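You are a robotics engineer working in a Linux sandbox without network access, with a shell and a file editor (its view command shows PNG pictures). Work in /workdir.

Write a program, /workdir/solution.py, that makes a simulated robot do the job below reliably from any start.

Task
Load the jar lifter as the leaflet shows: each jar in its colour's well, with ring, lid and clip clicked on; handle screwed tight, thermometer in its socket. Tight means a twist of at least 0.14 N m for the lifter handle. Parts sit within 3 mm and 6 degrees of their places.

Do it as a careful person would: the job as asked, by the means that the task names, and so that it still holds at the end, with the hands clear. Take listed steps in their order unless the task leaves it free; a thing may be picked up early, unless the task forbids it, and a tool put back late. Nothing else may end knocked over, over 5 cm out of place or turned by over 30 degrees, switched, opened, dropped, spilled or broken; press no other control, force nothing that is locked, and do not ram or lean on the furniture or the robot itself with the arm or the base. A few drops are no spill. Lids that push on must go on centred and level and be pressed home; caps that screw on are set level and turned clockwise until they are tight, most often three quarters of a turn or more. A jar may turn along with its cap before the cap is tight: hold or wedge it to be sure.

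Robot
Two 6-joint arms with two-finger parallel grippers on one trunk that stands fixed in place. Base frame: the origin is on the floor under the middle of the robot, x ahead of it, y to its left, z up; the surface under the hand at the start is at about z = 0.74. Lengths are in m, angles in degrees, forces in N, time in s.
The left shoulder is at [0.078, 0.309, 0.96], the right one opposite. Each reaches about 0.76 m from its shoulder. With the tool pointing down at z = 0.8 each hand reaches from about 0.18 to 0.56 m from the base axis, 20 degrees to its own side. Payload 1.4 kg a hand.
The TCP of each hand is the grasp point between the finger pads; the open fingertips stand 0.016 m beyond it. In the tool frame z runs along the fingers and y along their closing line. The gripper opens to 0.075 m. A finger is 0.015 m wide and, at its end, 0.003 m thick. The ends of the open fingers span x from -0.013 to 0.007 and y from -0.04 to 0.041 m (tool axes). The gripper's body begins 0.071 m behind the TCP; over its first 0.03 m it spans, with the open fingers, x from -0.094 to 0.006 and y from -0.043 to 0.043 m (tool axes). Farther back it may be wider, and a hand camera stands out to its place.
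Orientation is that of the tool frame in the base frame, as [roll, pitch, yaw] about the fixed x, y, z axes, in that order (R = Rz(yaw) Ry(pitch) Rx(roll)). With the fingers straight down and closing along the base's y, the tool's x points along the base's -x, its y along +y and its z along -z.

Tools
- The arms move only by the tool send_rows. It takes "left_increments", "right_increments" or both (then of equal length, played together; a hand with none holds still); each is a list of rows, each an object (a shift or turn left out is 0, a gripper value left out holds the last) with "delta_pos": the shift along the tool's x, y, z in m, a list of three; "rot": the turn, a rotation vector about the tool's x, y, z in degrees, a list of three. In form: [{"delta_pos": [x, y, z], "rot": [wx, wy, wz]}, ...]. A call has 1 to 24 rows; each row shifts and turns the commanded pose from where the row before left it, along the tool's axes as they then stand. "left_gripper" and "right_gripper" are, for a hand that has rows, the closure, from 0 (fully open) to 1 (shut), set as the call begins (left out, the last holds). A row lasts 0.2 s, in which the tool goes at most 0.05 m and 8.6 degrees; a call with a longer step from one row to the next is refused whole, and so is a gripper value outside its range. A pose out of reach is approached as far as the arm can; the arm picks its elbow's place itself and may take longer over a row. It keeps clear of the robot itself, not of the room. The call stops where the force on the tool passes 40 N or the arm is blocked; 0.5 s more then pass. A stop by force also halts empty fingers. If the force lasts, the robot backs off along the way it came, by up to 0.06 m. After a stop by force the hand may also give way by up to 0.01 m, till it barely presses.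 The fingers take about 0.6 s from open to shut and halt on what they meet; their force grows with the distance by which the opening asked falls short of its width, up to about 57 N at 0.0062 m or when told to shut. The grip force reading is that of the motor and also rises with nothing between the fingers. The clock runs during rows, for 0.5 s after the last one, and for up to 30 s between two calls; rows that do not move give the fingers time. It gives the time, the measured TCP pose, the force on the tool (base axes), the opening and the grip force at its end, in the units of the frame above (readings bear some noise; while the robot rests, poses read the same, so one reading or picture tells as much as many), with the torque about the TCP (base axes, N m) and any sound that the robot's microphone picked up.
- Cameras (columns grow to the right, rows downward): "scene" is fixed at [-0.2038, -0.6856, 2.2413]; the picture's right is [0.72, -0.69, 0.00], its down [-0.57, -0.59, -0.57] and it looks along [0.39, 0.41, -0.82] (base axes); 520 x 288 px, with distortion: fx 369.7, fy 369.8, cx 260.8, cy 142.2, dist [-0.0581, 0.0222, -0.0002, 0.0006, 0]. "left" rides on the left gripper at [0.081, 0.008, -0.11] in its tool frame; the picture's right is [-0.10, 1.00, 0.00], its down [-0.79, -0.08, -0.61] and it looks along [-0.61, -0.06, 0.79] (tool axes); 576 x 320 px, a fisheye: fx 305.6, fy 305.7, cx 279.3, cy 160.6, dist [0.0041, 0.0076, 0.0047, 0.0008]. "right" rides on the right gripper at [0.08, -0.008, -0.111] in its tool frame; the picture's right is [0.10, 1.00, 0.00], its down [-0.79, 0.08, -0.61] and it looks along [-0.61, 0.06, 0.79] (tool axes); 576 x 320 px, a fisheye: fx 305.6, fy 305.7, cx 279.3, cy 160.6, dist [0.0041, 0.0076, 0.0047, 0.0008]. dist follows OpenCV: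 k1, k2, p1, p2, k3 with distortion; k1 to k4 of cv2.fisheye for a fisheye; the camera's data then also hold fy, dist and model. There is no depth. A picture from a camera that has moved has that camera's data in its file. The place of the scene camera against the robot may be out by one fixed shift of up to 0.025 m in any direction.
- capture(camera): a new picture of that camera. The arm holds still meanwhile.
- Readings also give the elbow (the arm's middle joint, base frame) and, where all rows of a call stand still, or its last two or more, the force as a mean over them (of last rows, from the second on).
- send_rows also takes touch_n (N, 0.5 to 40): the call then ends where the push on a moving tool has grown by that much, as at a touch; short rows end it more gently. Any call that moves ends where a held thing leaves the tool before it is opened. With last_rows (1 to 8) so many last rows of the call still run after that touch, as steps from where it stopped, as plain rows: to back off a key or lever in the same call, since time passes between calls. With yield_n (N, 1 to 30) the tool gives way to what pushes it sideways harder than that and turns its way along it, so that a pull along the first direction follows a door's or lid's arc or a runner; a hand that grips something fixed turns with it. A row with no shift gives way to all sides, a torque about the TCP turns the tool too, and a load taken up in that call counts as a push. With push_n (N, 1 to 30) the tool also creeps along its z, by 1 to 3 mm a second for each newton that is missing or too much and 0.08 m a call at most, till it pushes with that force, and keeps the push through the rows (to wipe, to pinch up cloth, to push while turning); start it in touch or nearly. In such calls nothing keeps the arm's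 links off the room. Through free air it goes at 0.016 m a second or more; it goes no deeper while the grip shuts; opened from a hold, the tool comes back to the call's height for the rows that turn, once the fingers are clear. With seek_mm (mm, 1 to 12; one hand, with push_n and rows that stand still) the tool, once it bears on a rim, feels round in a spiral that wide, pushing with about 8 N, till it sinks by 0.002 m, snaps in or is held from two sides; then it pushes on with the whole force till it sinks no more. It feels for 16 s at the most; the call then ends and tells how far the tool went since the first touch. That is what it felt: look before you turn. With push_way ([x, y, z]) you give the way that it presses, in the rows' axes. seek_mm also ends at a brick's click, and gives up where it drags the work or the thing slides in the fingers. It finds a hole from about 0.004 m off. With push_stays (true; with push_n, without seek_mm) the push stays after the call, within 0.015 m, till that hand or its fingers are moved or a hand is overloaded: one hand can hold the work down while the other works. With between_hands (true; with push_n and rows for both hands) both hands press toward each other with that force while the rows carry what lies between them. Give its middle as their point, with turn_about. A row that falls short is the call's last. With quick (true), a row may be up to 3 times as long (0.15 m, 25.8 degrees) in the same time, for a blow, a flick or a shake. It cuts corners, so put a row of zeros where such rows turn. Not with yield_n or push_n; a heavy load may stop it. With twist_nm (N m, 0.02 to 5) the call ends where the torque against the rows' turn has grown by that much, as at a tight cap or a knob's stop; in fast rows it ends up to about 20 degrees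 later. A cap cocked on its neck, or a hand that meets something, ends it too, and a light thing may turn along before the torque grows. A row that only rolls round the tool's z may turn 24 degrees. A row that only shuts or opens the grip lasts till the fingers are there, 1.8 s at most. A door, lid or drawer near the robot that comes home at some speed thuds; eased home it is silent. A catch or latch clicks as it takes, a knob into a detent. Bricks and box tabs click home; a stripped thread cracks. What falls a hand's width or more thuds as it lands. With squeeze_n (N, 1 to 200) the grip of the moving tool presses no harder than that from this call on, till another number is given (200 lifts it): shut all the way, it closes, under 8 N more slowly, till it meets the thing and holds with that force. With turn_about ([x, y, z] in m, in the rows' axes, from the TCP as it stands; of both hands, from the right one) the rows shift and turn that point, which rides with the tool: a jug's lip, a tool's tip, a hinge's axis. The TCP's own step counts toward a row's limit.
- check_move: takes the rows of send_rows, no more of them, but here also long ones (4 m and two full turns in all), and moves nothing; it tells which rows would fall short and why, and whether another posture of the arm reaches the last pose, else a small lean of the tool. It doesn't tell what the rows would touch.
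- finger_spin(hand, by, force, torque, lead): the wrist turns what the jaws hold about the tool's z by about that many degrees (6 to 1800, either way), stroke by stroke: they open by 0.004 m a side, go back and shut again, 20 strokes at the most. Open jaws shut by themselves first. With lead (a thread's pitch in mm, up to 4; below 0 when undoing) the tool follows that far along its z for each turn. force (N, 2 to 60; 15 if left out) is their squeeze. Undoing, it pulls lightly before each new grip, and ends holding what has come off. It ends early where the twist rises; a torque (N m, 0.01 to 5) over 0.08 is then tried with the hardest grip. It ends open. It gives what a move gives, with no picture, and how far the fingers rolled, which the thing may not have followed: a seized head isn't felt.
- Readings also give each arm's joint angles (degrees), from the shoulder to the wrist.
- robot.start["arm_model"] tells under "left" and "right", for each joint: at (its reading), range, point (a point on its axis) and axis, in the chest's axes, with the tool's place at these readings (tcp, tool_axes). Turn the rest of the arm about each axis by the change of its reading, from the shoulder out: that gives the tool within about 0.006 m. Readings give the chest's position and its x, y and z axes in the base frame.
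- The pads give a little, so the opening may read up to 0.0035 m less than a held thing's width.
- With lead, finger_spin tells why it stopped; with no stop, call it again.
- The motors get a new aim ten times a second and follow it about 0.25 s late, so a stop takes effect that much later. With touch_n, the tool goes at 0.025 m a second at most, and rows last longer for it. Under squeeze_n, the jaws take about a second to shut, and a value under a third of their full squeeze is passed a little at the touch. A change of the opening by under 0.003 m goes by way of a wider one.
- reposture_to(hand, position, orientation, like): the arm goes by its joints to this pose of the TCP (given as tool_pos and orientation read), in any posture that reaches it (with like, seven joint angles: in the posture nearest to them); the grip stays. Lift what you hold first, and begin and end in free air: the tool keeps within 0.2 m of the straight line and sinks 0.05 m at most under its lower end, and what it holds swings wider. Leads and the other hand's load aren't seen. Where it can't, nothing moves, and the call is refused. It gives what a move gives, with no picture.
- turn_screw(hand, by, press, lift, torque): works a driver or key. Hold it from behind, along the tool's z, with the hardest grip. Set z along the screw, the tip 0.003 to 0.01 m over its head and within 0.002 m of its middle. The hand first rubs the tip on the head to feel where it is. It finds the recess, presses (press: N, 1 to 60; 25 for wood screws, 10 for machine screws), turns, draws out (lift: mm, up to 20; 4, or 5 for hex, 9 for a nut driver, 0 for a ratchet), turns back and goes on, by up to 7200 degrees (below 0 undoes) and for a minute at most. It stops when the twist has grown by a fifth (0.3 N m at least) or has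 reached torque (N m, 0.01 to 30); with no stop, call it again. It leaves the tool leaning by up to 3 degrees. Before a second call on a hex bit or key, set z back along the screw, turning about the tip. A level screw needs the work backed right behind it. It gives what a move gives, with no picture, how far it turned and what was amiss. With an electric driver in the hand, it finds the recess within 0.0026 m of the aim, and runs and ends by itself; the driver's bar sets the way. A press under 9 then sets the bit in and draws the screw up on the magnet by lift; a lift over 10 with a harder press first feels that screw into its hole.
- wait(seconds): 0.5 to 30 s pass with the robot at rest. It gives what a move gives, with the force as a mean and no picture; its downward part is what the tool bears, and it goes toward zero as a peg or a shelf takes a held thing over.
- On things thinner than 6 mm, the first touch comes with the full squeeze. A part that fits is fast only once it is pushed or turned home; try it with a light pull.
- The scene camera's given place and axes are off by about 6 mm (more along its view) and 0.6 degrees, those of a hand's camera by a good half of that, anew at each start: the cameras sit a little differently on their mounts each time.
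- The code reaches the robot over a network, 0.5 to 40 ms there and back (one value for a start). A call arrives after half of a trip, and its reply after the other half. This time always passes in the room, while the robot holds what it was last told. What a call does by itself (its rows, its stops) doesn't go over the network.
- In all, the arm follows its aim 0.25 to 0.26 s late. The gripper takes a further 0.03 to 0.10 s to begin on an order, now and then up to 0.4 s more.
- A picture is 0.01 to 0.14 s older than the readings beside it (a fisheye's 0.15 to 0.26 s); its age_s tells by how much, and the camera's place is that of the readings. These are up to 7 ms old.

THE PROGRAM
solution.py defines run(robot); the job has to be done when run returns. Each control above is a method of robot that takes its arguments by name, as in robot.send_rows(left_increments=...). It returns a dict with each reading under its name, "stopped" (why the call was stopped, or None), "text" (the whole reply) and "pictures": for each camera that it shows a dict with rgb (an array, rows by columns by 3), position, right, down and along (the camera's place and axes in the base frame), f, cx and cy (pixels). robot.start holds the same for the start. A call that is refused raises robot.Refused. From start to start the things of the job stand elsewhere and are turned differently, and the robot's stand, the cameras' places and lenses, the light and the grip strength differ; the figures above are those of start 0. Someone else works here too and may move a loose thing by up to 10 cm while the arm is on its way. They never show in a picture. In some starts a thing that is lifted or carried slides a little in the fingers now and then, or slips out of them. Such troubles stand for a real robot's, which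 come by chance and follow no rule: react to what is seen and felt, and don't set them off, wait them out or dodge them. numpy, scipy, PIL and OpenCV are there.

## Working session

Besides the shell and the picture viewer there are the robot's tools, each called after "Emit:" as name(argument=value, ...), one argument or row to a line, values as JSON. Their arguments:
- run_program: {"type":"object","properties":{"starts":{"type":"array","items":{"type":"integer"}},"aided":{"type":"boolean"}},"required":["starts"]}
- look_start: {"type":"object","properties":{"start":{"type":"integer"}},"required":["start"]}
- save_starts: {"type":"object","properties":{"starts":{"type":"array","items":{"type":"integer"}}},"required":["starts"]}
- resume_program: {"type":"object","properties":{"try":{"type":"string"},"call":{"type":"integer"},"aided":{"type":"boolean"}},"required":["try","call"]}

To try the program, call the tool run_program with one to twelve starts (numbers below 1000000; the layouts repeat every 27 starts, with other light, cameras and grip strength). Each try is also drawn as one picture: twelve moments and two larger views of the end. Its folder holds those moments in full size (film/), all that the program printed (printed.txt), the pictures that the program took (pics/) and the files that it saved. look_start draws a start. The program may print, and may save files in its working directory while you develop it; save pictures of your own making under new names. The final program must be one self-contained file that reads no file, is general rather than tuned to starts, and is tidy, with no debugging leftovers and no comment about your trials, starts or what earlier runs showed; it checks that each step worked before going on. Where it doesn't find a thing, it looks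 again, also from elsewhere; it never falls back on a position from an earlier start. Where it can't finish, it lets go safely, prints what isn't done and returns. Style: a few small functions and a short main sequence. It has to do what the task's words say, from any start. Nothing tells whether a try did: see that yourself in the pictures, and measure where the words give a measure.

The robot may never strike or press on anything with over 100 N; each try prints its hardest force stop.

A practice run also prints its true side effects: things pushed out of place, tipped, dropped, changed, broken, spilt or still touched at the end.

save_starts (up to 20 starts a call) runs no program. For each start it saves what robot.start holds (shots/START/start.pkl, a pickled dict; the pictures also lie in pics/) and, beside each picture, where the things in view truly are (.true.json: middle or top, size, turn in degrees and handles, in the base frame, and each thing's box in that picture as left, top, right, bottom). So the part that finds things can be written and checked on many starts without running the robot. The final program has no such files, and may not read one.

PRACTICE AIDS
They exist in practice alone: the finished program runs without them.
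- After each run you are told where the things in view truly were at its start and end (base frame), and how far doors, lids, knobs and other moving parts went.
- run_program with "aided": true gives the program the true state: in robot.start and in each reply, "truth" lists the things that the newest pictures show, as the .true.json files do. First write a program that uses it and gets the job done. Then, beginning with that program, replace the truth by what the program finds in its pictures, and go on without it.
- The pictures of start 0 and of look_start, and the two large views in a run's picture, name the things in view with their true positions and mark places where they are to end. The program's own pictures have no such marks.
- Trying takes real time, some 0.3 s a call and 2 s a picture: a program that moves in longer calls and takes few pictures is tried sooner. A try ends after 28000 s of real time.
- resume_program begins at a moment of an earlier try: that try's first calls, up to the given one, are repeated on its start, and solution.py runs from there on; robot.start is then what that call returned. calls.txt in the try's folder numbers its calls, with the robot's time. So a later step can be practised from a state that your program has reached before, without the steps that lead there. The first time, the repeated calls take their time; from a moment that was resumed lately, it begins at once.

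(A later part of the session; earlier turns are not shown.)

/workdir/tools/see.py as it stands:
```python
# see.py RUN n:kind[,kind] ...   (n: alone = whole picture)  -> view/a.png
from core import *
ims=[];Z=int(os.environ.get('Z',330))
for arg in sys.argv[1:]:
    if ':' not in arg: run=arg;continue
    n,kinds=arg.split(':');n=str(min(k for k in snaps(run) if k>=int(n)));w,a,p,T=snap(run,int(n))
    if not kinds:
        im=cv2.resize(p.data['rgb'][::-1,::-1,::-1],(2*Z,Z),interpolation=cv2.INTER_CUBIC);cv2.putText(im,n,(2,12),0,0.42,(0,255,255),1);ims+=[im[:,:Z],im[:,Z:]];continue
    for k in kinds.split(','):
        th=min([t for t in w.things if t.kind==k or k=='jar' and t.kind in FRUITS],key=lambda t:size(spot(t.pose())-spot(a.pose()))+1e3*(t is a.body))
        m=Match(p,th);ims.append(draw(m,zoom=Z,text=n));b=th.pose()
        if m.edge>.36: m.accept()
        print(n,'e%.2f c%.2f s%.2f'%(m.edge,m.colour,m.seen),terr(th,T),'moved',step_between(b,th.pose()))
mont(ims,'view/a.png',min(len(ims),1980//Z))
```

```bash
cd /workdir && cat src/d_vision.py src/f_arms.py
```

```text
# ------------------------------------------------------------------------------------- pictures

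# A tint is log(red / green), log(green / blue) and log(brightness), shifted so that the table reads WOOD.
# Glare pales a paint, so each is a line from a pale to a deep tint, with a width and a range of brightness.
WOOD = np.array([0.3, 0.36, 0])
PAINTS = {
    "green": ((-0.03, 0.2), (-0.25, 1.1), 0.06, (-9, 9)),
    "orange": ((0.3, 0.5), (0.68, 0.95), 0.06, (-9, 9)),
    "purple": ((0.17, -0.07), (0.7, -0.5), 0.07, (-9, 9)),
    "apricot": ((0.21, 0.11), (0.54, 0.52), 0.03, (-0.8, 9)),
    "red": ((0.62, 0.27), (1.1, 0.33), 0.08, (-9, 9)),
    "gold": ((0.1, 0.32), (0.32, 0.8), 0.065, (-9, 9)),
    "brown": ((0.28, 0.24), (0.56, 0.51), 0.024, (-9, 9)),
    "steel": ((0, 0), (0.14, 0.17), 0.04, (-0.2, 9)),
    "black": ((-0.02, -0.02), (0.08, 0.06), 0.04, (-9, -0.25)),
    "grey": ((0, 0), (0.1, 0.12), 0.05, (-9, 9)),
}


def blurred(image, sigma):
    return cv2.GaussianBlur(image, (0, 0), sigma)


def lookup(image, pixels):
    u, v = np.moveaxis((pixels + 0.5).astype(np.int32), -1, 0)
    return image[v.clip(0, image.shape[0] - 1), u.clip(0, image.shape[1] - 1)]


class Picture:
    """A hand camera's picture, with maps of its edges' directions and of its paints."""

    def __init__(self, data, hand):
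        self.data, self.hand, self.camera = data, copy.copy(hand), hand.camera(hand.world.state)
        self.rgb = blurred(data["rgb"].astype(np.float32), 0.6)
        self.inside = np.pad(np.ones(np.subtract(self.rgb.shape[:2], 8), bool), 4)
        self.free = self.inside & ~self.cover(hand.pose(), gripper(round(hand.opening))[:6])
        red, green, blue = np.moveaxis(np.log(self.rgb + 10), -1, 0)
        self.tint = np.dstack([red - green, green - blue, (red + green + blue) / 3])
        dx, dy = (cv2.Sobel(self.tint * np.float32([1.5, 1, 1]), -1, *d) / 8 for d in ((1, 0), (0, 1)))
        strength = np.sum(dx * dx + dy * dy, 2, keepdims=True) + 0.05**2
        self.grain = np.dstack([np.sum(dy * dy - dx * dx, 2), -2 * np.sum(dx * dy, 2)]) / strength
        table = self.pixels(np.mgrid[200:650:15, -550:550:15, :1].reshape(3, -1).T)
        table = lookup(self.tint, table[lookup(self.free, table)])
        hand.table_tints += [np.median(table, 0)] if len(table) > 200 else []
        self.tint += np.float32(WOOD - np.median(hand.table_tints or [(0.25, 0.25, 4.6)], 0))
        self.paints = dict.fromkeys(["glass", "any"], self.free * np.uint8(255))

    def project(self, points):
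        """Pixels of points that are given in the camera's frame."""
        lens, off = self.data, size(points[..., :2]) + 1e-9
        a = np.minimum(np.arctan2(off, points[..., 2]), 1.4)
        scale = a * np.polyval([*lens["dist"][::-1], 1], a * a) / off
        return points[..., :2] * scale[..., None] * [lens["f"], lens["fy"]] + [lens["cx"], lens["cy"]]

    def pixels(self, points):
        return self.project(moved(inverse(self.camera), points))

    def cover(self, pose, solids):
        """The pixels on or next to some solids."""
        cover = np.zeros(self.inside.shape, np.uint8)
        for solid in solids:
            outline = self.pixels(moved(pose, np.vstack([solid.skin, solid.edges(np.ones(3))[:, :3]])))
            cv2.fillConvexPoly(cover, cv2.convexHull(outline.round().astype(np.int32)), 1)
        return cv2.dilate(cover, np.ones((7, 7), np.uint8)) > 0

    def paint(self, name):
        """How well each pixel fits a paint, from 0 to 1."""
        if name not in self.paints:
            pale, deep, width, lights = map(np.float32, PAINTS[name])
            colour, way, light = self.tint[..., :2] - pale, deep - pale, self.tint[..., 2]
            aside = size(colour - (colour @ way / (way @ way)).clip(0, 1)[..., None] * way)
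            miss = (2 * aside / width - 2).clip(0) ** 2 + ((light - light.clip(*lights)) / 0.2) ** 2
            self.paints[name] = np.uint8(255 * np.exp(-miss.clip(0, 20)) * self.free)
        return self.paints[name] / np.float32(255)

    def edges_near(self, pixels, normals, reach):
        """How far along each normal the likeliest edge lies, and whether there is one."""
        steps = np.arange(-reach - 0.75, reach + 0.8, 0.25)
        grid = (pixels[:, None] + normals[:, None] * steps[:, None]).astype(np.float32)
        colours = cv2.remap(self.rgb, grid[..., 0], grid[..., 1], cv2.INTER_CUBIC)
        slope, steps = size(colours[:, 4:] - colours[:, :-4]), steps[3:-3]
        before, here, after = slope[:, :-2], slope[:, 1:-1], slope[:, 2:]
        peaks = here * (here >= np.maximum(before, after)) * np.exp(-(steps / reach) ** 2)
        best = np.arange(len(pixels)), peaks.argmax(1)
        fine = (before - after)[best] / np.minimum((before - 2 * here + after)[best], -1e-6) / 8
        return steps[best[1]] + fine.clip(-0.2, 0.2), peaks[best] > 3



# ----------------------------------------------------------------------------------------- arms

BAND = np.array([0.3, 0.75, 0.3, 0.4, 0.3, 0.3])  # friction lets each joint trail its aim by so much
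SCATTER = np.array([0.13, 0.15, 0.3, 0.3, 0.25, 0.2])  # and stops it so unevenly
DROOP = np.repeat([16, 3.5], 3)  # the most by which the tool comes to rest off its command
SUBSETS = np.array(list(itertools.product((0, 1), repeat=6))[1:])


class Setback(Exception):
    """A step did not work; it may be tried again."""


def links(chain):
    """Points along the forearm and the wrist's motor."""
    forearm = np.linspace(spot(chain[2] @ shift(60, 0, 60)), spot(chain[3]), 6)
    return np.stack([*forearm, *(spot(chain[4] @ shift(x)) for x in (0, 40, 78))], -2)


def margin(points):
    """The clearance that points on the gripper need; it grows from the fingertips back."""
    return 1 + 0.04 * (16 - points[:, 2])


def detours(ends, rises):
    """Joint paths between two stances: straight, or rising at some shares of the way, and then also astray."""
    rng, options = np.random.default_rng(0), [ends]
    for lift, share, stray in itertools.product(range(0, 200, 22), rises, (0, 0.1, 0.3, 1)):
        foot = ends[0] + (ends[1] - ends[0]) * np.minimum(1, share * np.array([1, 1, 0, 2, 2, 2]))
        over = [foot, ends[1]] + stray * rng.uniform([-25, -200, 0, -30, -20, -15], [25, 60, 0, 30, 20, 15], (2, 6))
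        over[:, 2] = min(440, ends[:, 2].max() + lift)
        over[:, 1] = over[:, 1].clip(120, np.sqrt(514**2 - over[:, 2] ** 2))
        options.append([ends[0], foot, *over, ends[1]])
    for stances in options:
        legs = [np.linspace(a, b, 1 + int(np.ceil(size((b - a) / [2.5, 20, 20, 6, 4, 4]))))[1:] for a, b in itertools.pairwise(stances)]
        yield limited(joints_at(np.vstack([ends[0], *legs])))


class Arm(Hand):
    def __init__(self, robot, world, side):
        super().__init__(world, side)
        self.robot, self.held, self.chances, self.heard = robot, None, 0, ""
        self.read(robot.start, True)
        self.body, self.fingers = (Thing(world, kind, gripper(75)).put(self, self.pose(), 0.01) for kind in ("hand", "fingers"))
        self.home = shift(200, 500 * self.sign, 260) @ turn("z", 55 * self.sign) @ DOWN
        world.arms.append(self)
        world.things.append(self.body)

    @property
    def other(self):
        return next(arm for arm in self.world.arms if arm is not self)

    def grasp(self):
        """The pose of the held part in the tool's frame."""
        return inverse(self.pose()) @ self.held.pose()

    def read(self, reply, halted):
        """Take in a reply. After a halt, the robot commands the pose that it measures."""
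        axes = Rotation.from_euler("xyz", reply[self.side + "_orientation"], degrees=True).as_matrix()
        tool = pose_from(reply[self.side + "_tool_pos"], axes)
        self.reply, self.opening = reply, reply[self.side + "_opening"] * 1000
        self.heard += reply.get("heard") or ""
        if halted:
            self.command, self.aim, self.droop = tool, joints_for(self.side, tool), np.zeros(6)
        self.locate(tool)

    def send(self, path=(), opening=None, **options):
        """Play a path of joint aims as rows, and come to rest. A nearly straight elbow must move slowly, or it swings."""
        aims = [self.aim]
        for aim in path:
            step = step_between(*frames(self.side, np.array([aims[-1], aim]))[6])
            elbow = abs(aim[2] - aims[-1][2]) / max(0.5, ((aim[2] + aims[-1][2] + 152) / 56) ** 3)
            aims += list(np.linspace(aims[-1], aim, 2 + int(max(size(step[:3]) / 40, size(step[3:]) / 6.5, elbow)))[1:])
        aims += aims[-1:] * 2
        tools = np.array([self.command, *nudged(frames(self.side, np.array(aims[1:]))[6], self.droop)])
        rows = [{"delta_pos": (step[:3] / 1000).tolist(), "rot": step[3:].tolist()}
                for step in step_between(np.eye(4), inverse(tools[:-1]) @ tools[1:])]
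        if opening is not None:
            options[self.side + "_gripper"] = float(np.clip(1 - opening / 75, 0, 1))
        for first in range(0, len(rows), 24):
            try:
                reply = self.robot.send_rows(**{self.side + "_increments": rows[first:first + 24]}, **options)
            except self.robot.Refused as refusal:
                raise Setback(f"a move was refused: {refusal}") from None
            self.aim, self.command = aims[:first + 25][-1], tools[:first + 25][-1]
            halted = reply["stopped"] or "out of reach" in reply["text"]
            self.read(reply, halted)
            self.body.solids = gripper(round(self.opening))
            if self.held and self.opening < 1.5:
                raise Setback(f"the {self.held.kind} slipped out")
            if halted:
                return False
        return True

    def grip(self, opening, squeeze=200):
        self.send([self.aim] * 5, opening, squeeze_n=squeeze)

    def follow(self, path, free=True, **options):
        """Lead the joints along a path, ahead of their friction; in free air, learn how they droop."""
        path = limited(path)
        ways = np.sign(np.diff([self.joints, *path], axis=0).round(3))
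        arrived = self.send(path + BAND * ways, **options)
        if free and self.reply["stopped"]:
            raise Setback(f"the {self.side} arm {self.reply['stopped']}")
        if free and arrived:
            lag = step_between(*frames(self.side, np.array([self.joints, path[-1]]))[6])
            self.droop = np.clip(self.droop + np.clip(0.6 * lag, -DROOP / 4, DROOP / 4), -DROOP, DROOP)
        return arrived

    def glide(self, goal, pace=8, **options):
        """Move the tool in a straight line, by so many mm a row."""
        step = step_between(self.pose(), goal)
        shares = np.linspace(0, 1, 2 + int(size(step * [1, 1, 1, 2, 2, 2]) / pace))
        path = self.joints_to(nudged(self.pose(), shares[:, None] * step))
        self.follow(path[1:] - path[0] + self.joints, **options)

    def settle(self, goal, allowed, point=np.eye(4), tries=5):
        """Twitch as few joints as will do, until a point on the tool is as near its goal as allowed.

        Sideways errors are those that would be left if the shoulder alone brought the point to the goal's height.
        Tells how many twitches it took.
        """
        for n in range(tries):
            here = self.frames_at(self.joints + np.eye(7, 6, -1))[6] @ point
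            slopes, weights = step_between(here[0], here[1:]), np.eye(6) / allowed
            weights[2, :2] = -slopes[1, :2] / slopes[1, 2] / allowed[:2]
            error, slopes = step_between(self.pose() @ point, goal @ point) @ weights, slopes @ weights
            steps = error @ np.linalg.pinv(SUBSETS[:, :, None] * slopes)
            cost = size(error - steps @ slopes) ** 2 + SUBSETS @ (SCATTER * size(slopes)) ** 2 + size(steps / 5) ** 2
            if error @ error < max(1, min(cost.min() / 2, 3)):
                return n
            self.follow([self.joints + steps[cost.argmin()] / max(1, abs(steps[cost.argmin()]).max() / 3)])
        return tries

    def dipped(self, joints, depth):
        """Joint angles that have the tool so much lower by the shoulder alone, which keeps it from straying."""
        reach = size((spot(frames(self.side, joints)[6]) - SHOULDER[self.side])[:2]) - 20
        return joints + np.multiply.outer(angle(depth, reach), np.arange(6) == 1)

    def windup(self, force, point):
        """How far the joints' aims must lead them for the arm to bear on a point with a force."""
        return torques(self.frames_at(self.joints), point, force) / STIFFNESS

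    def press(self, force, point):
        lead = self.windup([0, 0, -force], point)
        self.send(np.linspace(self.aim, self.joints + lead + BAND * np.tanh(2 * lead / BAND), 4)[1:])

    def room(self, joints, opening, skip=()):
        """The clearance to spare at these joint angles: for the fingertips with their load, and for the rest of the arm."""
        chain, points = self.frames_at(joints), probes(round(opening))
        margins = margin(points)
        if self.held and self.held not in skip:
            load = moved(inverse(self.pose()) @ self.held.pose(), thinned(self.held.skin, 8))
            points, margins = np.vstack([points, load]), np.append(margins, np.ones(len(load)))
        points, margins = np.concatenate([moved(chain[6], points), links(chain)], -2), np.append(margins, [42] * 9)
        gaps = self.world.gaps(points, (self.body, self.held, *skip))
        if self.other.body not in skip:
            gaps = np.minimum(gaps, size(points[..., None, :] - links(self.other.frames_at(self.other.joints))).min(-1) - 45)
        return np.stack([(gaps - margins)[..., group].min(-1) for group in (margins < 2.3, margins >= 2.3)], -1)

    def strain(self, tools, opening, skip=(), berth=0):
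        """How awkward each tool pose is: infinite where it is out of reach or collides."""
        joints = self.joints_to(tools)
        cost, able = np.full(tools.shape[:-2], np.inf), slack(joints) > 0
        room = self.room(joints[able], opening, skip) - berth
        tightness = np.exp(-room.clip(0) / [3, 5]) @ [1, 2] + np.exp(-slack(joints[able]) / 5)
        cost[able] = np.where(room.min(-1) > 0, tightness, np.inf)
        return cost + ((joints[..., 2] + 35).clip(None, 0) / 20) ** 2 + (joints[..., 4] / 80) ** 2

    def route(self, goal, opening):
        """A short joint path to a pose that leaves room, or None. A load is carried low, lest it fall far."""
        ends = stance_for(self.side, frames(self.side, np.array([self.joints, self.joints_to(goal)]))[6])
        paths, best, least = list(detours(ends, (0, 0.3, 0.5, 0.7) if self.held else (0, 0))), None, np.inf
        tolls = [np.sum(2 + bool(self.held) * frames(self.side, path)[6][:, 2, 3] / 40) for path in paths]
        for n in itertools.takewhile(lambda n: tolls[n] < least, np.argsort(tolls, kind="stable")):
            room, steps = self.room(paths[n], opening), 1.5 * np.arange(len(paths[n]))[:, None]
            wanted = np.minimum(room[0] + steps, room[-1] + steps[::-1]).clip(None, 18)
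            lack = np.max((wanted - room) / np.where(room > 2, 4, 1), initial=0)
            if lack < 4 and tolls[n] + 25 * lack**2 < least:
                best, least = paths[n], tolls[n] + 25 * lack**2
        return best

    def travel(self, goal, opening=None):
        for _ in range(3):
            path = self.route(goal, max(self.opening, opening or 0))
            if path is None:
                raise Setback(f"the {self.side} arm finds no free way")
            if self.follow(path[-max(1, len(path) - 1):], opening=opening):
                return

    def picture(self):
        """A new picture; its camera's place tells how far the arm has crept since the last reading."""
        data = self.robot.capture(camera=self.side)["pictures"][self.side]
        self.locate(pose_from(data["position"], np.transpose([data["right"], data["down"], data["along"]])) @ inverse(self.lens))
        return Picture(data, self)

    def fit_fingers(self, picture):
        """Learn from the fingers' outline how the camera sits on its mount."""
        self.fingers.solids = [Wire(np.vstack([f[0, 2], f[:3, 3]])) for f in (finger(s, self.opening) for s in (-1, 1))]
        sight(picture, self.fingers)

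    def look(self, *things):
        """Take a picture, and tell for each thing whether it was where it should be."""
        picture = self.picture()
        self.world.lifter.jolt(0.15)
        return [sight(picture, thing) for thing in things]
```

```bash
cd /workdir && Z=390 python3 tools/see.py 033_start144 1117:thermometer 1120:thermometer 1121:thermometer 1140:thermometer 1146:thermometer 1194:thermometer 1220:thermometer 033_start152 1235:thermometer 1240:thermometer 1246:thermometer 1249:thermometer 1250:thermometer 1251:thermometer 1260:thermometer 1323:thermometer >/dev/null
```

```text
(no output)
```

View /workdir/view/a.png

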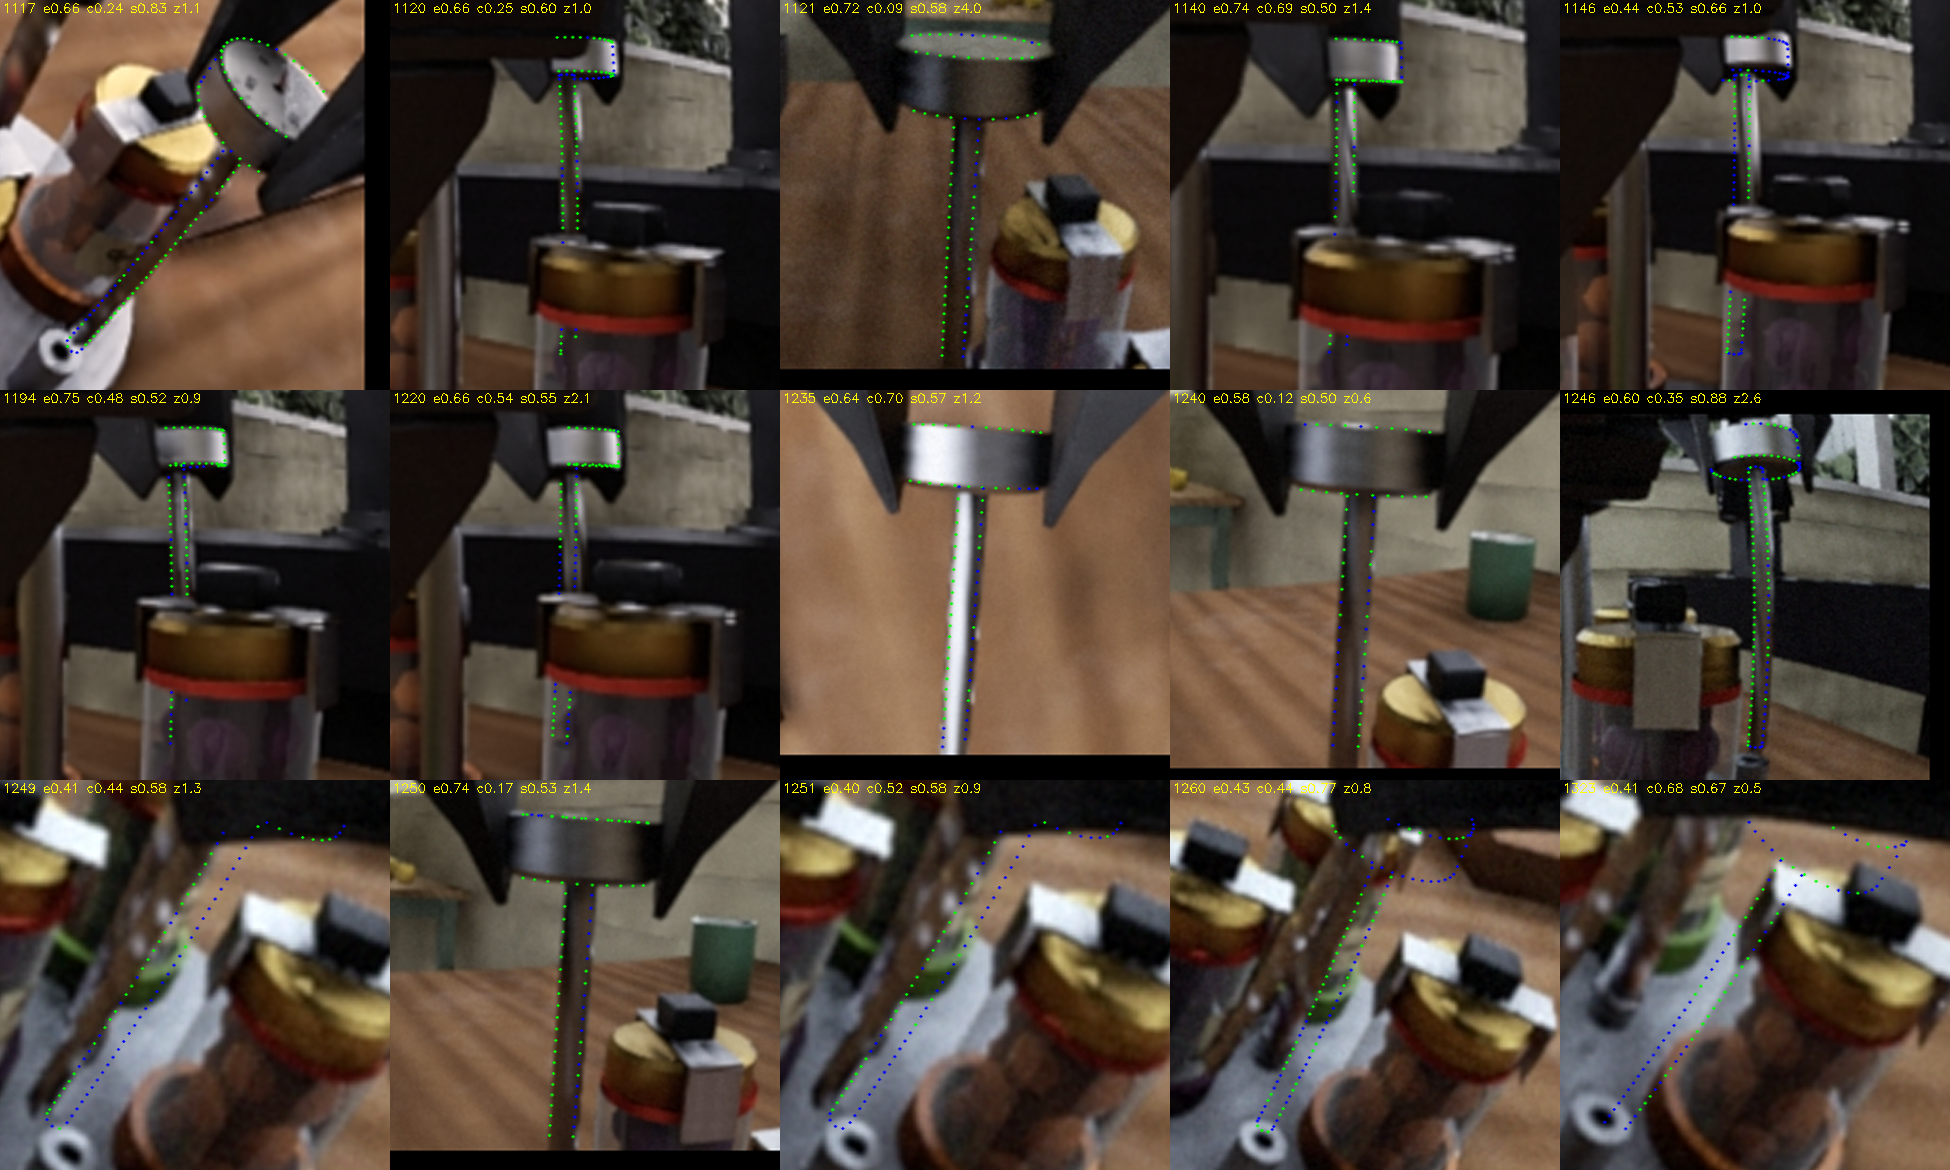

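```bash
cd /workdir && n=$(grep -n "> fill  \[thermo\|> fill \[thermo" runs/033_start133/log.txt | head -1 | cut -d: -f1); tail -n +$n runs/033_start133/log.txt | grep -v "find [^t]\|see . \(lifter\|.*jar\|clip\|board\)" | cut -c1-170 | head -48; grep "find thermo" runs/033_start133/log.txt | head -4; for s in 147 141 157; do echo == $s; grep -B7 "SETBACK" runs/033_start$s/log.txt | cut -c1-150| head -9; done
```

```text
[1084] > fill [thermometer/lift]
[1084] > pick thermometer <R w13 lean28 c1.6> 0
[1089]  see R thermometer T m0.66 c0.48 s0.80 z1.6 [0.4 -0.1 -0.2 -0.0 0.0] err[-14.2 -0.9 0.9] at[770 -250 12] t82/83.5 y3
[1089]  see R block T m0.80 c0.40 s0.35 z2.5 [-0.2 -0.1 0.0 0.0 0.0] err[-14.4 0.1 -0.0] at[675 -200 19] t0/0.1 y-90
[1091] JOLT m0.61 R thermometer T m0.74 c0.46 s0.78 z1.7 [7.4 -0.6 -2.8 -1.3 -0.1] err[-4.3 -1.1 0.0] at[770 -250 12] t82/82.3 y3
[1091] JOLT m0.69 R block T m0.78 c0.16 s0.32 z0.9 [3.4 -0.5 0.0 -0.0 0.0] err[-11.0 -0.4 -0.0] at[675 -200 19] t0/0.0 y-90
[1097] JOLT m0.30 R thermometer T m0.53 c0.38 s0.88 z4.2 [50.5 9.5 -0.1 0.1 -0.5] err[0.5 1.0 -0.3] at[801 -242 12] t82/82.4 y-153
[1102]  see R thermometer F m0.33 c0.39 s0.76 z1.3 [0.0 0.0 0.0 0.0 0.0] err[0.5 1.0 -0.3] at[801 -242 12] t82/82.4 y-153
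[1107]  see R thermometer F m0.36 c0.52 s0.81 z0.7 [0.0 0.0 0.0 0.0 0.0] err[0.5 1.0 -0.3] at[801 -242 12] t82/82.4 y-153
[1107] AT [1.4 -0.0 12.0 0.8 -8.7 5.5] q [3 84 -60 -90 -10 -1] cant6 droop [-6.8 1.2 -0.6 0.0 -0.2 0.2]
[1108] CLASP 13 0.00
[1108] SETBACK pick the fingers missed the thermometer
[1116] > survey 
[1143] > rummage thermometer 
[1143] FIND thermometer T 0.72 err[-12.9 -1.2 -0.2] at[801 -242 12] t82/82.0 y-153
[1143] FIND thermometer T 0.72 err[-12.7 -1.1 -0.2] at[801 -242 12] t82/82.0 y-153
[1150] FIND thermometer T 0.66 err[-11.9 -2.2 2.9] at[801 -242 12] t82/85.1 y-153
[1150] < rummage T
[1150] > uncover thermometer
[1150] > rake block
[1150] SHOVE L r607 c4553 [-13.0 -22.4] tilt65
[1150] SHOVE R r607 c579 [-34.6 -4.4] tilt34
[1154]  see R block T m0.77 c0.71 s0.64 z0.8 [0.2 0.3 0.0 0.0 0.0] err[-15.7 -1.2 -0.0] at[675 -200 19] t0/0.1 y-90
[1154]  see R thermometer T m0.73 c0.85 s1.00 z1.6 [-2.3 -0.2 0.1 0.1 0.1] err[-14.1 -2.3 2.9] at[801 -242 12] t82/85.2 y-153
[1156]  see R block T m0.67 c0.46 s0.63 z1.0 [0.1 0.2 -0.0 -0.0 -0.0] err[-15.3 -1.0 -0.0] at[675 -200 19] t0/0.1 y-90
[1156]  see R thermometer T m0.77 c0.86 s1.00 z1.4 [-0.3 -0.0 -0.1 -0.0 -0.0] err[-14.3 -2.3 2.8] at[801 -242 12] t82/85.2 y-153
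[1162]  see R block T m0.71 c0.34 s0.51 z4.3 [0.8 0.1 -0.0 -0.0 -0.0] err[-14.5 -0.8 -0.0] at[675 -200 19] t0/0.1 y-90
[1167]  see R block T m0.75 c0.40 s0.48 z3.1 [0.3 0.2 -0.0 -0.0 -0.0] err[-14.2 -0.7 -0.0] at[675 -200 19] t0/0.1 y-90
[1172]  see R block T m0.76 c0.42 s0.58 z0.7 [-0.0 0.0 0.0 -0.0 -0.0] err[-14.2 -0.6 -0.0] at[675 -200 19] t0/0.1 y-90
[1172] AT [-0.0 -1.9 0.4 -2.4 -0.2 -1.3] q [8 69 -41 -66 -13 -98] cant34 droop [-7.0 2.0 -1.7 -0.2 -0.3 0.1]
[1190] > survey 
[1217] find thermometer T 0.76 err[-15.8 -1.0 1.2] at[801 -242 12] t82/83.6 y-153
[1217] > uncover thermometer
[1217] > rake thermometer
[1217] SHOVE L r750 c9078 [-25.0 48.9] tilt65
[1217] SHOVE R r750 c741 [-26.0 -47.6] tilt64
[1221]  see R thermometer T m0.76 c0.80 s0.71 z1.6 [2.2 -0.8 -1.4 -0.5 -0.3] err[-13.8 -1.8 0.5] at[801 -242 12] t82/83.0 y-153
[1223]  see R thermometer T m0.78 c0.90 s0.57 z2.0 [-0.0 0.2 0.6 0.3 0.2] err[-13.4 -1.5 0.7] at[801 -242 12] t82/83.3 y-153
[1226] JOLT m0.34 R thermometer T m0.73 c0.50 s0.60 z2.6 [9.9 -1.8 -2.3 -0.9 -0.4] err[-2.9 -2.3 -0.6] at[802 -242 12] t82/82.3 y-153
[1228]  !! stopped in row 3 (right hand): the force on the tool passed its limit at 40 N (the reading []
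[1228] SETBACK rake the right arm stopped in row 3 (right hand): the force on the tool passed its limit at 40 N (the readings are from after the stop); the commanded pose
[1233]  !! stopped in row 9 (right hand): the arm was blocked; the commanded pose is now the measured ['right hand out of reach, approached as far as the arm can: row 8 (
[1236]  !! stopped in row 20 (right hand): the arm was blocked; the commanded pose is now the measure []
[1239] > survey 
[1266] find thermometer T 0.74 err[0.5 10.1 0.3] at[802 -242 12] t82/82.9 y-153
[1266] > uncover thermometer
[1266] > rake thermometer
[1266] SHOVE L r778 c9380 [-45.5 30.1] tilt65
[66] find thermometer T 0.69 err[-14.9 -1.3 0.3] at[770 -250 12] t82/82.9 y3
[136] find thermometer T 0.71 err[-15.1 -0.8 1.0] at[770 -250 12] t82/83.3 y3
[412] find thermometer T 0.68 err[-15.0 -1.6 1.1] at[770 -250 12] t82/83.4 y3
[1217] find thermometer T 0.76 err[-15.8 -1.0 1.2] at[801 -242 12] t82/83.6 y-153
== 147
[1080]  see L thermometer T m0.56 c0.44 s0.80 z1.6 [0.1 -0.2 -0.7 -0.1 -0.3] err[-16.0 0.0 0.6] at[243 129 12] t82/83.3 y82
[1082]  see L thermometer T m0.64 c0.56 s0.80 z1.1 [0.0 -0.1 -0.4 -0.0 -0.1] err[-16.0 -0.0 0.4] at[243 129 12] t82/83.2 y82
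[1085]  see L thermometer T m0.55 c0.34 s0.80 z0.9 [-0.0 -0.1 -0.2 -0.0 -0.1] err[-16.0 -0.0 0.3] at[243 129 12] t82/83.1 y82
[1085] AT [-0.3 0.2 1.0 0.1 0.2 -0.4] q [-31 51 3 -33 -12 11] cant6 droop [-2.6 -1.5 -2.6 0.1 -0.3 0.2]
[1088]  see L thermometer T m0.69 c0.53 s0.57 z0.9 [-0.6 0.0 0.5 -0.0 0.9] err[-16.2 -0.8 1.1] at[243 130 52] t82/83.4 y82
[1088]  see L lifter T m0.73 c0.59 s0.34 z0.7 [0.1 0.1 -0.0 -0.0 -0.0] err[-18.1 -1.6 0.0] at[320 -27 21] t0/0.1 y-100
[1088] > insert L [thermometer/lift]
[1089] SETBACK insert the left arm finds no free way
== 141
[785]  see R board T m0.62 c0.42 s0.68 z2.3 [-0.0 0.0 -0.0 -0.0 -0.0] err[-3.5 0.6 -0.0] at[423 -286 12] t0/0.1 y-92
[785]  see R thermometer T m0.59 c0.49 s0.93 z1.9 [-0.3 -0.2 -0.6 -0.3 0.0] err[-4.5 -0.9 1.1] at[274 -310 12] t82/83.6 y-9
[788]  see R lid2 T m0.75 c0.80 s1.00 z4.3 [-0.0 0.1 0.0 -0.0 0.0] err[-2.0 -0.4 0.5] at[240 -318 7] t0/0.0 y72
[793] JOLT m0.45 R lid2 T m0.75 c0.77 s0.93 z1.0 [-5.5 -0.3 0.0 -0.0 -0.0] err[-2.5 0.4 0.5] at[235 -319 7] t0/0.0 y71
[797] JOLT m0.37 R lid2 T m0.74 c0.73 s0.97 z1.1 [-6.2 -2.0 0.0 -0.0 0.0] err[-2.7 -0.6 0.5] at[229 -320 7] t0/0.0 y72
[797] AT [5.5 2.6 -0.5 -0.7 1.4 0.4] q [21 19 60 -70 -14 63] cant1 droop [0.1 0.2 4.3 -0.2 -0.4 -0.4]
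[798] CLASP 53 58.50
[798] SETBACK pick the fingers missed the lid
== 157
[64] find thermometer T 0.68 err[2.4 -2.0 0.2] at[767 -220 12] t82/82.4 y-11
[64] > fill [handle/lift]
[64] > haul lifter [-122.7 -12.0 0.0] ()
[68]  see R lifter T m0.86 c0.70 s0.76 z0.8 [0.2 -0.0 -0.0 -0.0 -0.0] err[-2.1 0.0 0.0] at[455 12 21] t0/0.0 y-1
[70]  see R lifter F m0.17 c0.30 s0.66 z0.5 [0.0 0.0 0.0 0.0 0.0] err[-54.1 27.0 0.0] at[507 -15 21] t0/0.0 y15
[70]  see R ring0 T m0.94 c0.96 s0.89 z1.6 [-0.1 0.7 0.0 -0.0 0.0] err[-2.5 -0.7 0.0] at[331 -190 22] t0/0.0 y-72
[70] find lifter T 0.81 err[-2.0 -0.6 0.0] at[507 -15 21] t0/0.0 y15
[70] SETBACK haul the lifter is not where it was
```

```bash
cd /workdir && cat src/h_plan.py
```

```text
# ------------------------------------------------------------------------------------- planning

# Where a part can be gripped: a frame whose y is the closing line, the width there, the depth beyond the TCP,
# the lowest height for the fingertips, and the costs of carrying and of fitting the part by that hold.
NEVER = np.inf
HOLDS = {
    **{jar: [(shift(z=58), 56, 4, 0, 0, 0)] for jar in JARS},
    "ring": [(shift(z=2.5), 56, 9, -4, 0, 0), (shift(z=2.5), 56, 13, 1.3, 1, 1)],
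    "lid": [(shift(z=8), 53, 11, 2.5, 0, 0), (shift(z=4), 53, 11, -9, 1, NEVER)],
    "clip": [(shift(z=33), 15, 11, 27.5, 0, 0), (shift(z=32) @ turn("z", 90), 20, 14, 29.5, 0, 0.3),
             (shift(z=17) @ turn("z", 90), 63, 11, 0, 1, NEVER)],
    "handle": [(shift(z=132), 32, 3, 0, 0.5, 0), (shift(z=132), 32, 7, 0, 1, 1), (shift(z=139), 32, 10, 0, 1.5, NEVER),
               (shift(z=110), 14, 12, 0, 1, NEVER), (shift(z=95), 14, 7, 0, 0, NEVER),
               *((shift(z=z), 14, 11, 0, 0.5 + (95 - z) / 50, NEVER) for z in (95, 75, 55, 35))],
    "thermometer": [(shift(z=120), 38, 1, 0, 0, 0), (shift(z=120), 38, 7, 0, 1, 1), (shift(z=90), 6, 6, 0, 0.3, NEVER),
                    *((shift(z=z), 6, 11, 0, (130 - z) / 50, NEVER) for z in (90, 72, 55)),
                    *((shift(z=119.6) @ turn("x", a) @ shift(z=12), 13, 9, 0, 1, NEVER) for a in (-90, 90))],
}


class Hold:
    """Tool poses, in a part's frame, that grip one place on it: by spin about the part's axis, and by lean."""

    def __init__(self, kind, frame, width, depth, floor, carrying, fitting):
        leans = np.arange(-140, 141, 7.0) if kind in RODS else np.r_[-180:-60:10, -60:60:5, 60:180:10]
        tools = frame @ turn("y", -leans) @ DOWN @ shift(0.4 * (17 - depth), 0, -depth)
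        tools = shift(z=(floor - moved(tools, probes(0)[:8])[..., 2].min(1)).clip(0)) @ tools
        self.width, self.opening = width, min(75, width + (10 if width < 15 else 13))
        points = moved(tools, np.vstack([probes(width + 2), probes(self.opening)]))
        fits = np.min([solid.gap(points).min(1) for solid in SHAPES[kind]], 0) > 0.7
        self.spins, leans = turn("z", np.arange(0, 360, 180 if kind == "clip" else 6)), leans[fits]
        self.tools = self.spins[:, None] @ tools[fits]
        self.carrying = carrying + ((leans / 400) ** 2 if kind in RODS else np.hypot(1, leans / 25) - (abs(leans - 10) < 46))
        self.fitting = np.where(abs(leans) < (99 if kind in RODS else 61), fitting + (leans / 50) ** 2 + (leans < -10), NEVER)


@functools.cache
def holds(kind):
    return [Hold(kind, *row) for row in HOLDS[kind]]


Grasp = collections.namedtuple("Grasp", "cost arm hold tool")


def cheapest(options):
    return min(options, key=lambda option: option[0])


def raised(tool, distance):
    """The tool moved upward, but not along its closing line."""
    way = tool[..., 2, :3] * [1, 0, 1]
    return tool @ shift(*np.moveaxis(way, -1, 0) * distance / (size(way) + 1e-9))


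def backed(tool):
    """A pose from which the camera has the gripped place in full view."""
    return raised(tool, 30) @ shift(z=-45)


def efforts(arm, tools, opening, prior, skip, berth=0):
    """What it costs to come to each tool pose and to leave it, on top of a prior cost."""
    cost = np.where(tools[..., 2, 2] < 0.1, prior + (tools[..., 2, 1] / 0.4) ** 2, np.inf)
    for stage in (tools, shift(z=35) @ tools, backed(tools)):
        able = np.isfinite(cost)
        if able.any():
            cost[able] += arm.strain(stage[able], opening, (arm.other.body, *skip), berth) / 2
    return cost


def leans_at(part, pose):
    """For each arm and hold, what each lean costs for fitting a part at this pose."""
    return {(arm, hold): efforts(arm, pose @ hold.tools, hold.opening, hold.fitting, [part]).min(0)
            for arm in part.world.arms for hold in holds(part.kind)}


def best_grasp(part, pose, leans=None, skip=()):
    """The cheapest grasp of a part at this pose: for carrying it, or given what each lean costs at its seat."""
    leans = leans or {(arm, hold): hold.carrying for arm in part.world.arms for hold in holds(part.kind)}
    costs = {(arm, hold): efforts(arm, pose @ hold.tools, hold.opening, prior, [part, *skip])
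             for (arm, hold), prior in leans.items()}
    return cheapest(Grasp(cost.min(), arm, hold, hold.tools.reshape(-1, 4, 4)[cost.argmin()])
                    for (arm, hold), cost in costs.items())


def swept(costs, steps):
    """For each spin, the highest cost on a clockwise turn of so many steps from it."""
    return np.max([np.roll(costs, n, 0) for n in range(steps + 1)], 0)


def spun(arm, pose, steps=0):
    """What it costs to let go of the held part at a pose, the pose with the easiest spin, and the drop that is left."""
    poses = pose @ holds(arm.held.kind)[0].spins
    tools = poses @ inverse(arm.grasp())
    points = probes(round(arm.opening + 11))
    drops = (margin(points) - moved(tools, points)[..., 2]).max(1).clip(0, 65 if arm.held.askew(pose) else 8)
    cost = swept(efforts(arm, shift(z=drops) @ tools, arm.opening + 11, drops / 5, [arm.held], -2), steps)
    return cost.min(), poses[cost.argmin()], drops[cost.argmin()]


def middle(thing):
    """The point on the table under a thing's middle, or under a rod's head."""
    return spot(thing.pose() @ RODS.get(thing.kind, shift(z=thing.skin[:, 2].mean()))) * [1, 1, 0]


def remoteness(thing, offset=np.zeros(3)):
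    """How far a thing would be from the nearer shoulder; a place close under the robot counts as far too."""
    place = middle(thing) + offset
    return np.maximum(np.min([size((place - at)[..., :2]) for at in SHOULDER.values()], 0), 950 - 2 * place[..., 0])


def burdens(part):
    """The rods that lie on a part."""
    return [rod for rod in part.world.loose(RODS) if rod is not part
            and part.gap(moved(inverse(part.pose()) @ shift(z=[-4, -10, -18]) @ rod.pose(), rod.skin)).min() < 0]


def prod(arm):
    """What an arm pushes with, in its tool's frame: the end and the sides of the held rod or of the shut fingers."""
    if arm.held:
        return spot(arm.grasp()), moved(arm.grasp(), arm.held.skin[arm.held.skin[:, 2] < 50])
    return np.array([0, 0, 16]), thinned(np.vstack([solid.lines[:, :3] for solid in gripper(0)[:2]]), 4)


def rate_shoves(arm, thing, plans):
    """For pushes through a thing's middle: their costs, the tool's first poses and its shifts.

    A plan holds the prod's bearing, distance and height, the tool's yaw, tilt and spin, and the push's length.
    """
    world, (end, sides) = arm.world, prod(arm)
    bearing, out, z, yaw, tilt, spin, length = plans.T
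    tools = shift(*middle(thing)) @ turn("z", bearing) @ shift(out, 0, z)
    tools = tools @ turn("z", yaw - bearing) @ turn("y", -tilt) @ DOWN @ turn("z", spin) @ shift(*-end)
    tips = moved(tools, sides)
    gaps = thing.gap(moved(inverse(thing.pose()), tips))
    ways = (middle(thing) - tips[np.arange(len(tips)), gaps.argmin(1)]) * [1, 1, 0]
    ways *= (np.sign(remoteness(thing, -ways) - remoteness(thing, ways)) / size(ways))[:, None]
    shoves, riders = ways * length[:, None], [t for t in world.things if t.rides_on(thing)]
    bite = thing.gap(moved(inverse(thing.pose()), tips + 22 * ways[:, None] + [0, 0, 4])).min(1)
    light = set(world.things) - set(world.loose(["lifter", "block", "board"]))
    berth = world.gaps(moved(thing.pose(), thinned(thing.skin, 10)) + shoves[:, None], {thing, *light}, -99).min(1)
    faults = [abs(gaps.min(1) - 4.5) - 1.5, bite + 1, -berth]
    for stage, skip in ((backed(tools), []), (tools, []), (shift(*shoves.T) @ tools, riders)):
        joints = arm.joints_to(stage).clip(LOWEST + 1, HIGHEST - 1)
        faults += [size(spot(arm.frames_at(joints)[6] - stage)) - 0.5, 2 - arm.room(joints, 0, [arm.other.body, *skip]).min(1)]
    crowding = (thing.kind in HOLDS) * (45 - berth).clip(0) / 2
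    stretch = (-40 - arm.joints_to(tools)[:, 2]).clip(0)
    return remoteness(thing, shoves) + crowding + (abs(tilt) + stretch) / 5 + 10 * np.clip(faults, 0, None).sum(0), tools, shoves


def best_shove(arm, thing):
    """The best way for an arm to push a thing into easier reach; the block must stay about where it is."""
    top, (x, y, _) = moved(thing.pose(), thing.skin)[:, 2].max().clip(10, 38), middle(thing) - SHOULDER[arm.side]
    bearings, yaws, tilts, spins = angle(y, x) + [-90, 90], angle(y, x) + [-20, 20], (0, 65), (-110, 110)
    if arm.held:
        tilts, spins = (50, 90), (-30, 30)
    elif middle(thing)[0] < 260:
        bearings, yaws, tilts, spins = (100, 260), (-60, 60), (-60, 0), (-180, 180)
    lengths = (15, 90 if arm.held else 35 if thing.kind == "block" else 55)
    bounds = [bearings, (15, 38 if thing.kind in RODS else thing.extent + 20), (3, top - 6), yaws, tilts, spins, lengths]
    plan = differential_evolution(lambda plans: rate_shoves(arm, thing, plans.T)[0], bounds, maxiter=80, tol=0.001,
                                  seed=arm.world.random, polish=False, vectorized=True, updating="deferred").x
    return *(values[0] for values in rate_shoves(arm, thing, plan[None])), arm


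WORKPLACE = np.array([330, 0, 0])  # both hands work on the lifter with ease when it stands here


def best_haul(lifter):
    """The shift that takes the lifter to a good place, and the things that are in its way."""
    centre, bother, options = middle(lifter), 25 + 15 * sum(t.rides_on(lifter) for t in lifter.world.things), []
    outlines = {t: moved(t.pose(), thinned(t.skin, 8)) * [1, 1, 0] - centre for t in lifter.world.loose() if t is not lifter}
    for way in [np.zeros(3), *np.mgrid[-20:81:10, -130:131:13, :1].reshape(3, -1).T + WORKPLACE - centre]:
        track = np.linspace(0, way, 20)[:, None]
        blockers = [t for t, outline in outlines.items() if size(outline - track).min() < min(114, size(outline).min() - 1)]
        clearing = sum(60 if thing.kind in HOLDS else 999 for thing in blockers)
        options.append((size((centre + way - WORKPLACE) / [10, 8, 1]) ** 2 + bother * way.any() + clearing, way, blockers))
    return cheapest(options)[1:]


def free_places(part, lie):
    """Poses for a part on free stretches of the table."""
    x, y, yaw = part.world.random.uniform([280, -450, 0], [620, 450, 360], (1000, 3)).T
    poses = shift(x, y) @ turn("z", yaw) @ lie
    room = part.world.gaps(moved(poses, thinned(part.skin, 15)), (part,), floor=-99).min(1)
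    return poses[(room > 35) & (size(spot(poses) - WORKPLACE) > 170)]


def best_place(arm, leans):
    """Where to set the held part down: the cost, the pose and the drop; leans are those at which it can be fitted."""
    part, options = arm.held, []
    for rank, lie in enumerate(LIES[part.kind]):
        places = (spun(arm, place) for place in free_places(part, lie)[:150])
        for cost, pose, drop in itertools.islice((place for place in places if place[0] < NEVER), 40):
            onward = best_grasp(part, pose, leans).cost if leans else 0
            if rank and onward > 3:
                onward = 3 + best_grasp(part, pose).cost / 2
            options.append((cost / 3 + min(9, onward), pose, drop))
        if options:
            return cheapest(options)
    raise Setback(f"there is no place to put the {part.kind}")


# The height of each part's seat on its base, how far above it the two begin to overlap, and the push (N) that seats it.
FITS = {"handle": (25.2, 10, 0), **{jar: (12, 16, 3) for jar in JARS}, "ring": (72, 11, 4), "lid": (76, 7, 12),
        "clip": (68, 23, 12), "thermometer": (12, 30, 5)}


class Seat:
    """The place of a part on the lifter or on a jar."""

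    def __init__(self, kind, base, at=(0, 0)):
        height, self.entry, self.push = FITS[kind]
        self.kind, self.base, self.place = kind, base, shift(*at, height)
        self.spin, self.part, self.done, self.detours = np.eye(4), None, False, 0

    def pose(self):
        return self.base.pose() @ self.place

    def tool(self, arm, height):
        """The tool pose that has the held part so high over the seat."""
        return self.pose() @ self.spin @ shift(z=height) @ inverse(arm.grasp())

    def height(self, part):
        return (inverse(self.pose()) @ part.pose())[2, 3]

    def miss(self, part):
        return size(spot(part.pose() - self.pose())[:2])

    def holds(self, part, height=0):
        off = shift(z=-height) @ inverse(self.pose()) @ part.pose()
        return size(spot(off)) < 2.8 and angle(size(off[:2, 2]), off[2, 2]) < 5.5

    def take(self, part, height=0):
        self.part = part.put(self.base, self.pose() @ shift(z=height), [0.6, 0.6, 0.1 + height / 3, 0.1, 0.1, 0.01])
        part.berth = 5 * (part.kind == "handle")


def behind(thing):
    """A seat for the thermometer that has it reach down behind a far thing."""
    seat, away = Seat("thermometer", thing), min((middle(thing) - at for at in SHOULDER.values()), key=size)
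    seat.place = inverse(thing.pose()) @ shift(*middle(thing)) @ turn("z", angle(away[1], away[0])) @ shift(50, 0, 25) @ turn("y", -28)
    return seat


def seats_in_order(world):
    """The leaflet's steps; of the three wells, the farthest comes first."""
    lifter, wells = world.lifter, {jar: WELLS[JARS[jar.kind][0]] for jar in world.stock if jar.kind in JARS}
    jars = sorted(wells, key=lambda jar: -(lifter.pose() @ shift(*wells[jar]))[0, 3])
    return [Seat("handle", lifter), *(Seat(jar.kind, lifter, wells[jar]) for jar in jars),
            *(Seat(kind, jar) for kind in ("ring", "lid", "clip") for jar in jars), Seat("thermometer", lifter, SOCKET)]
```

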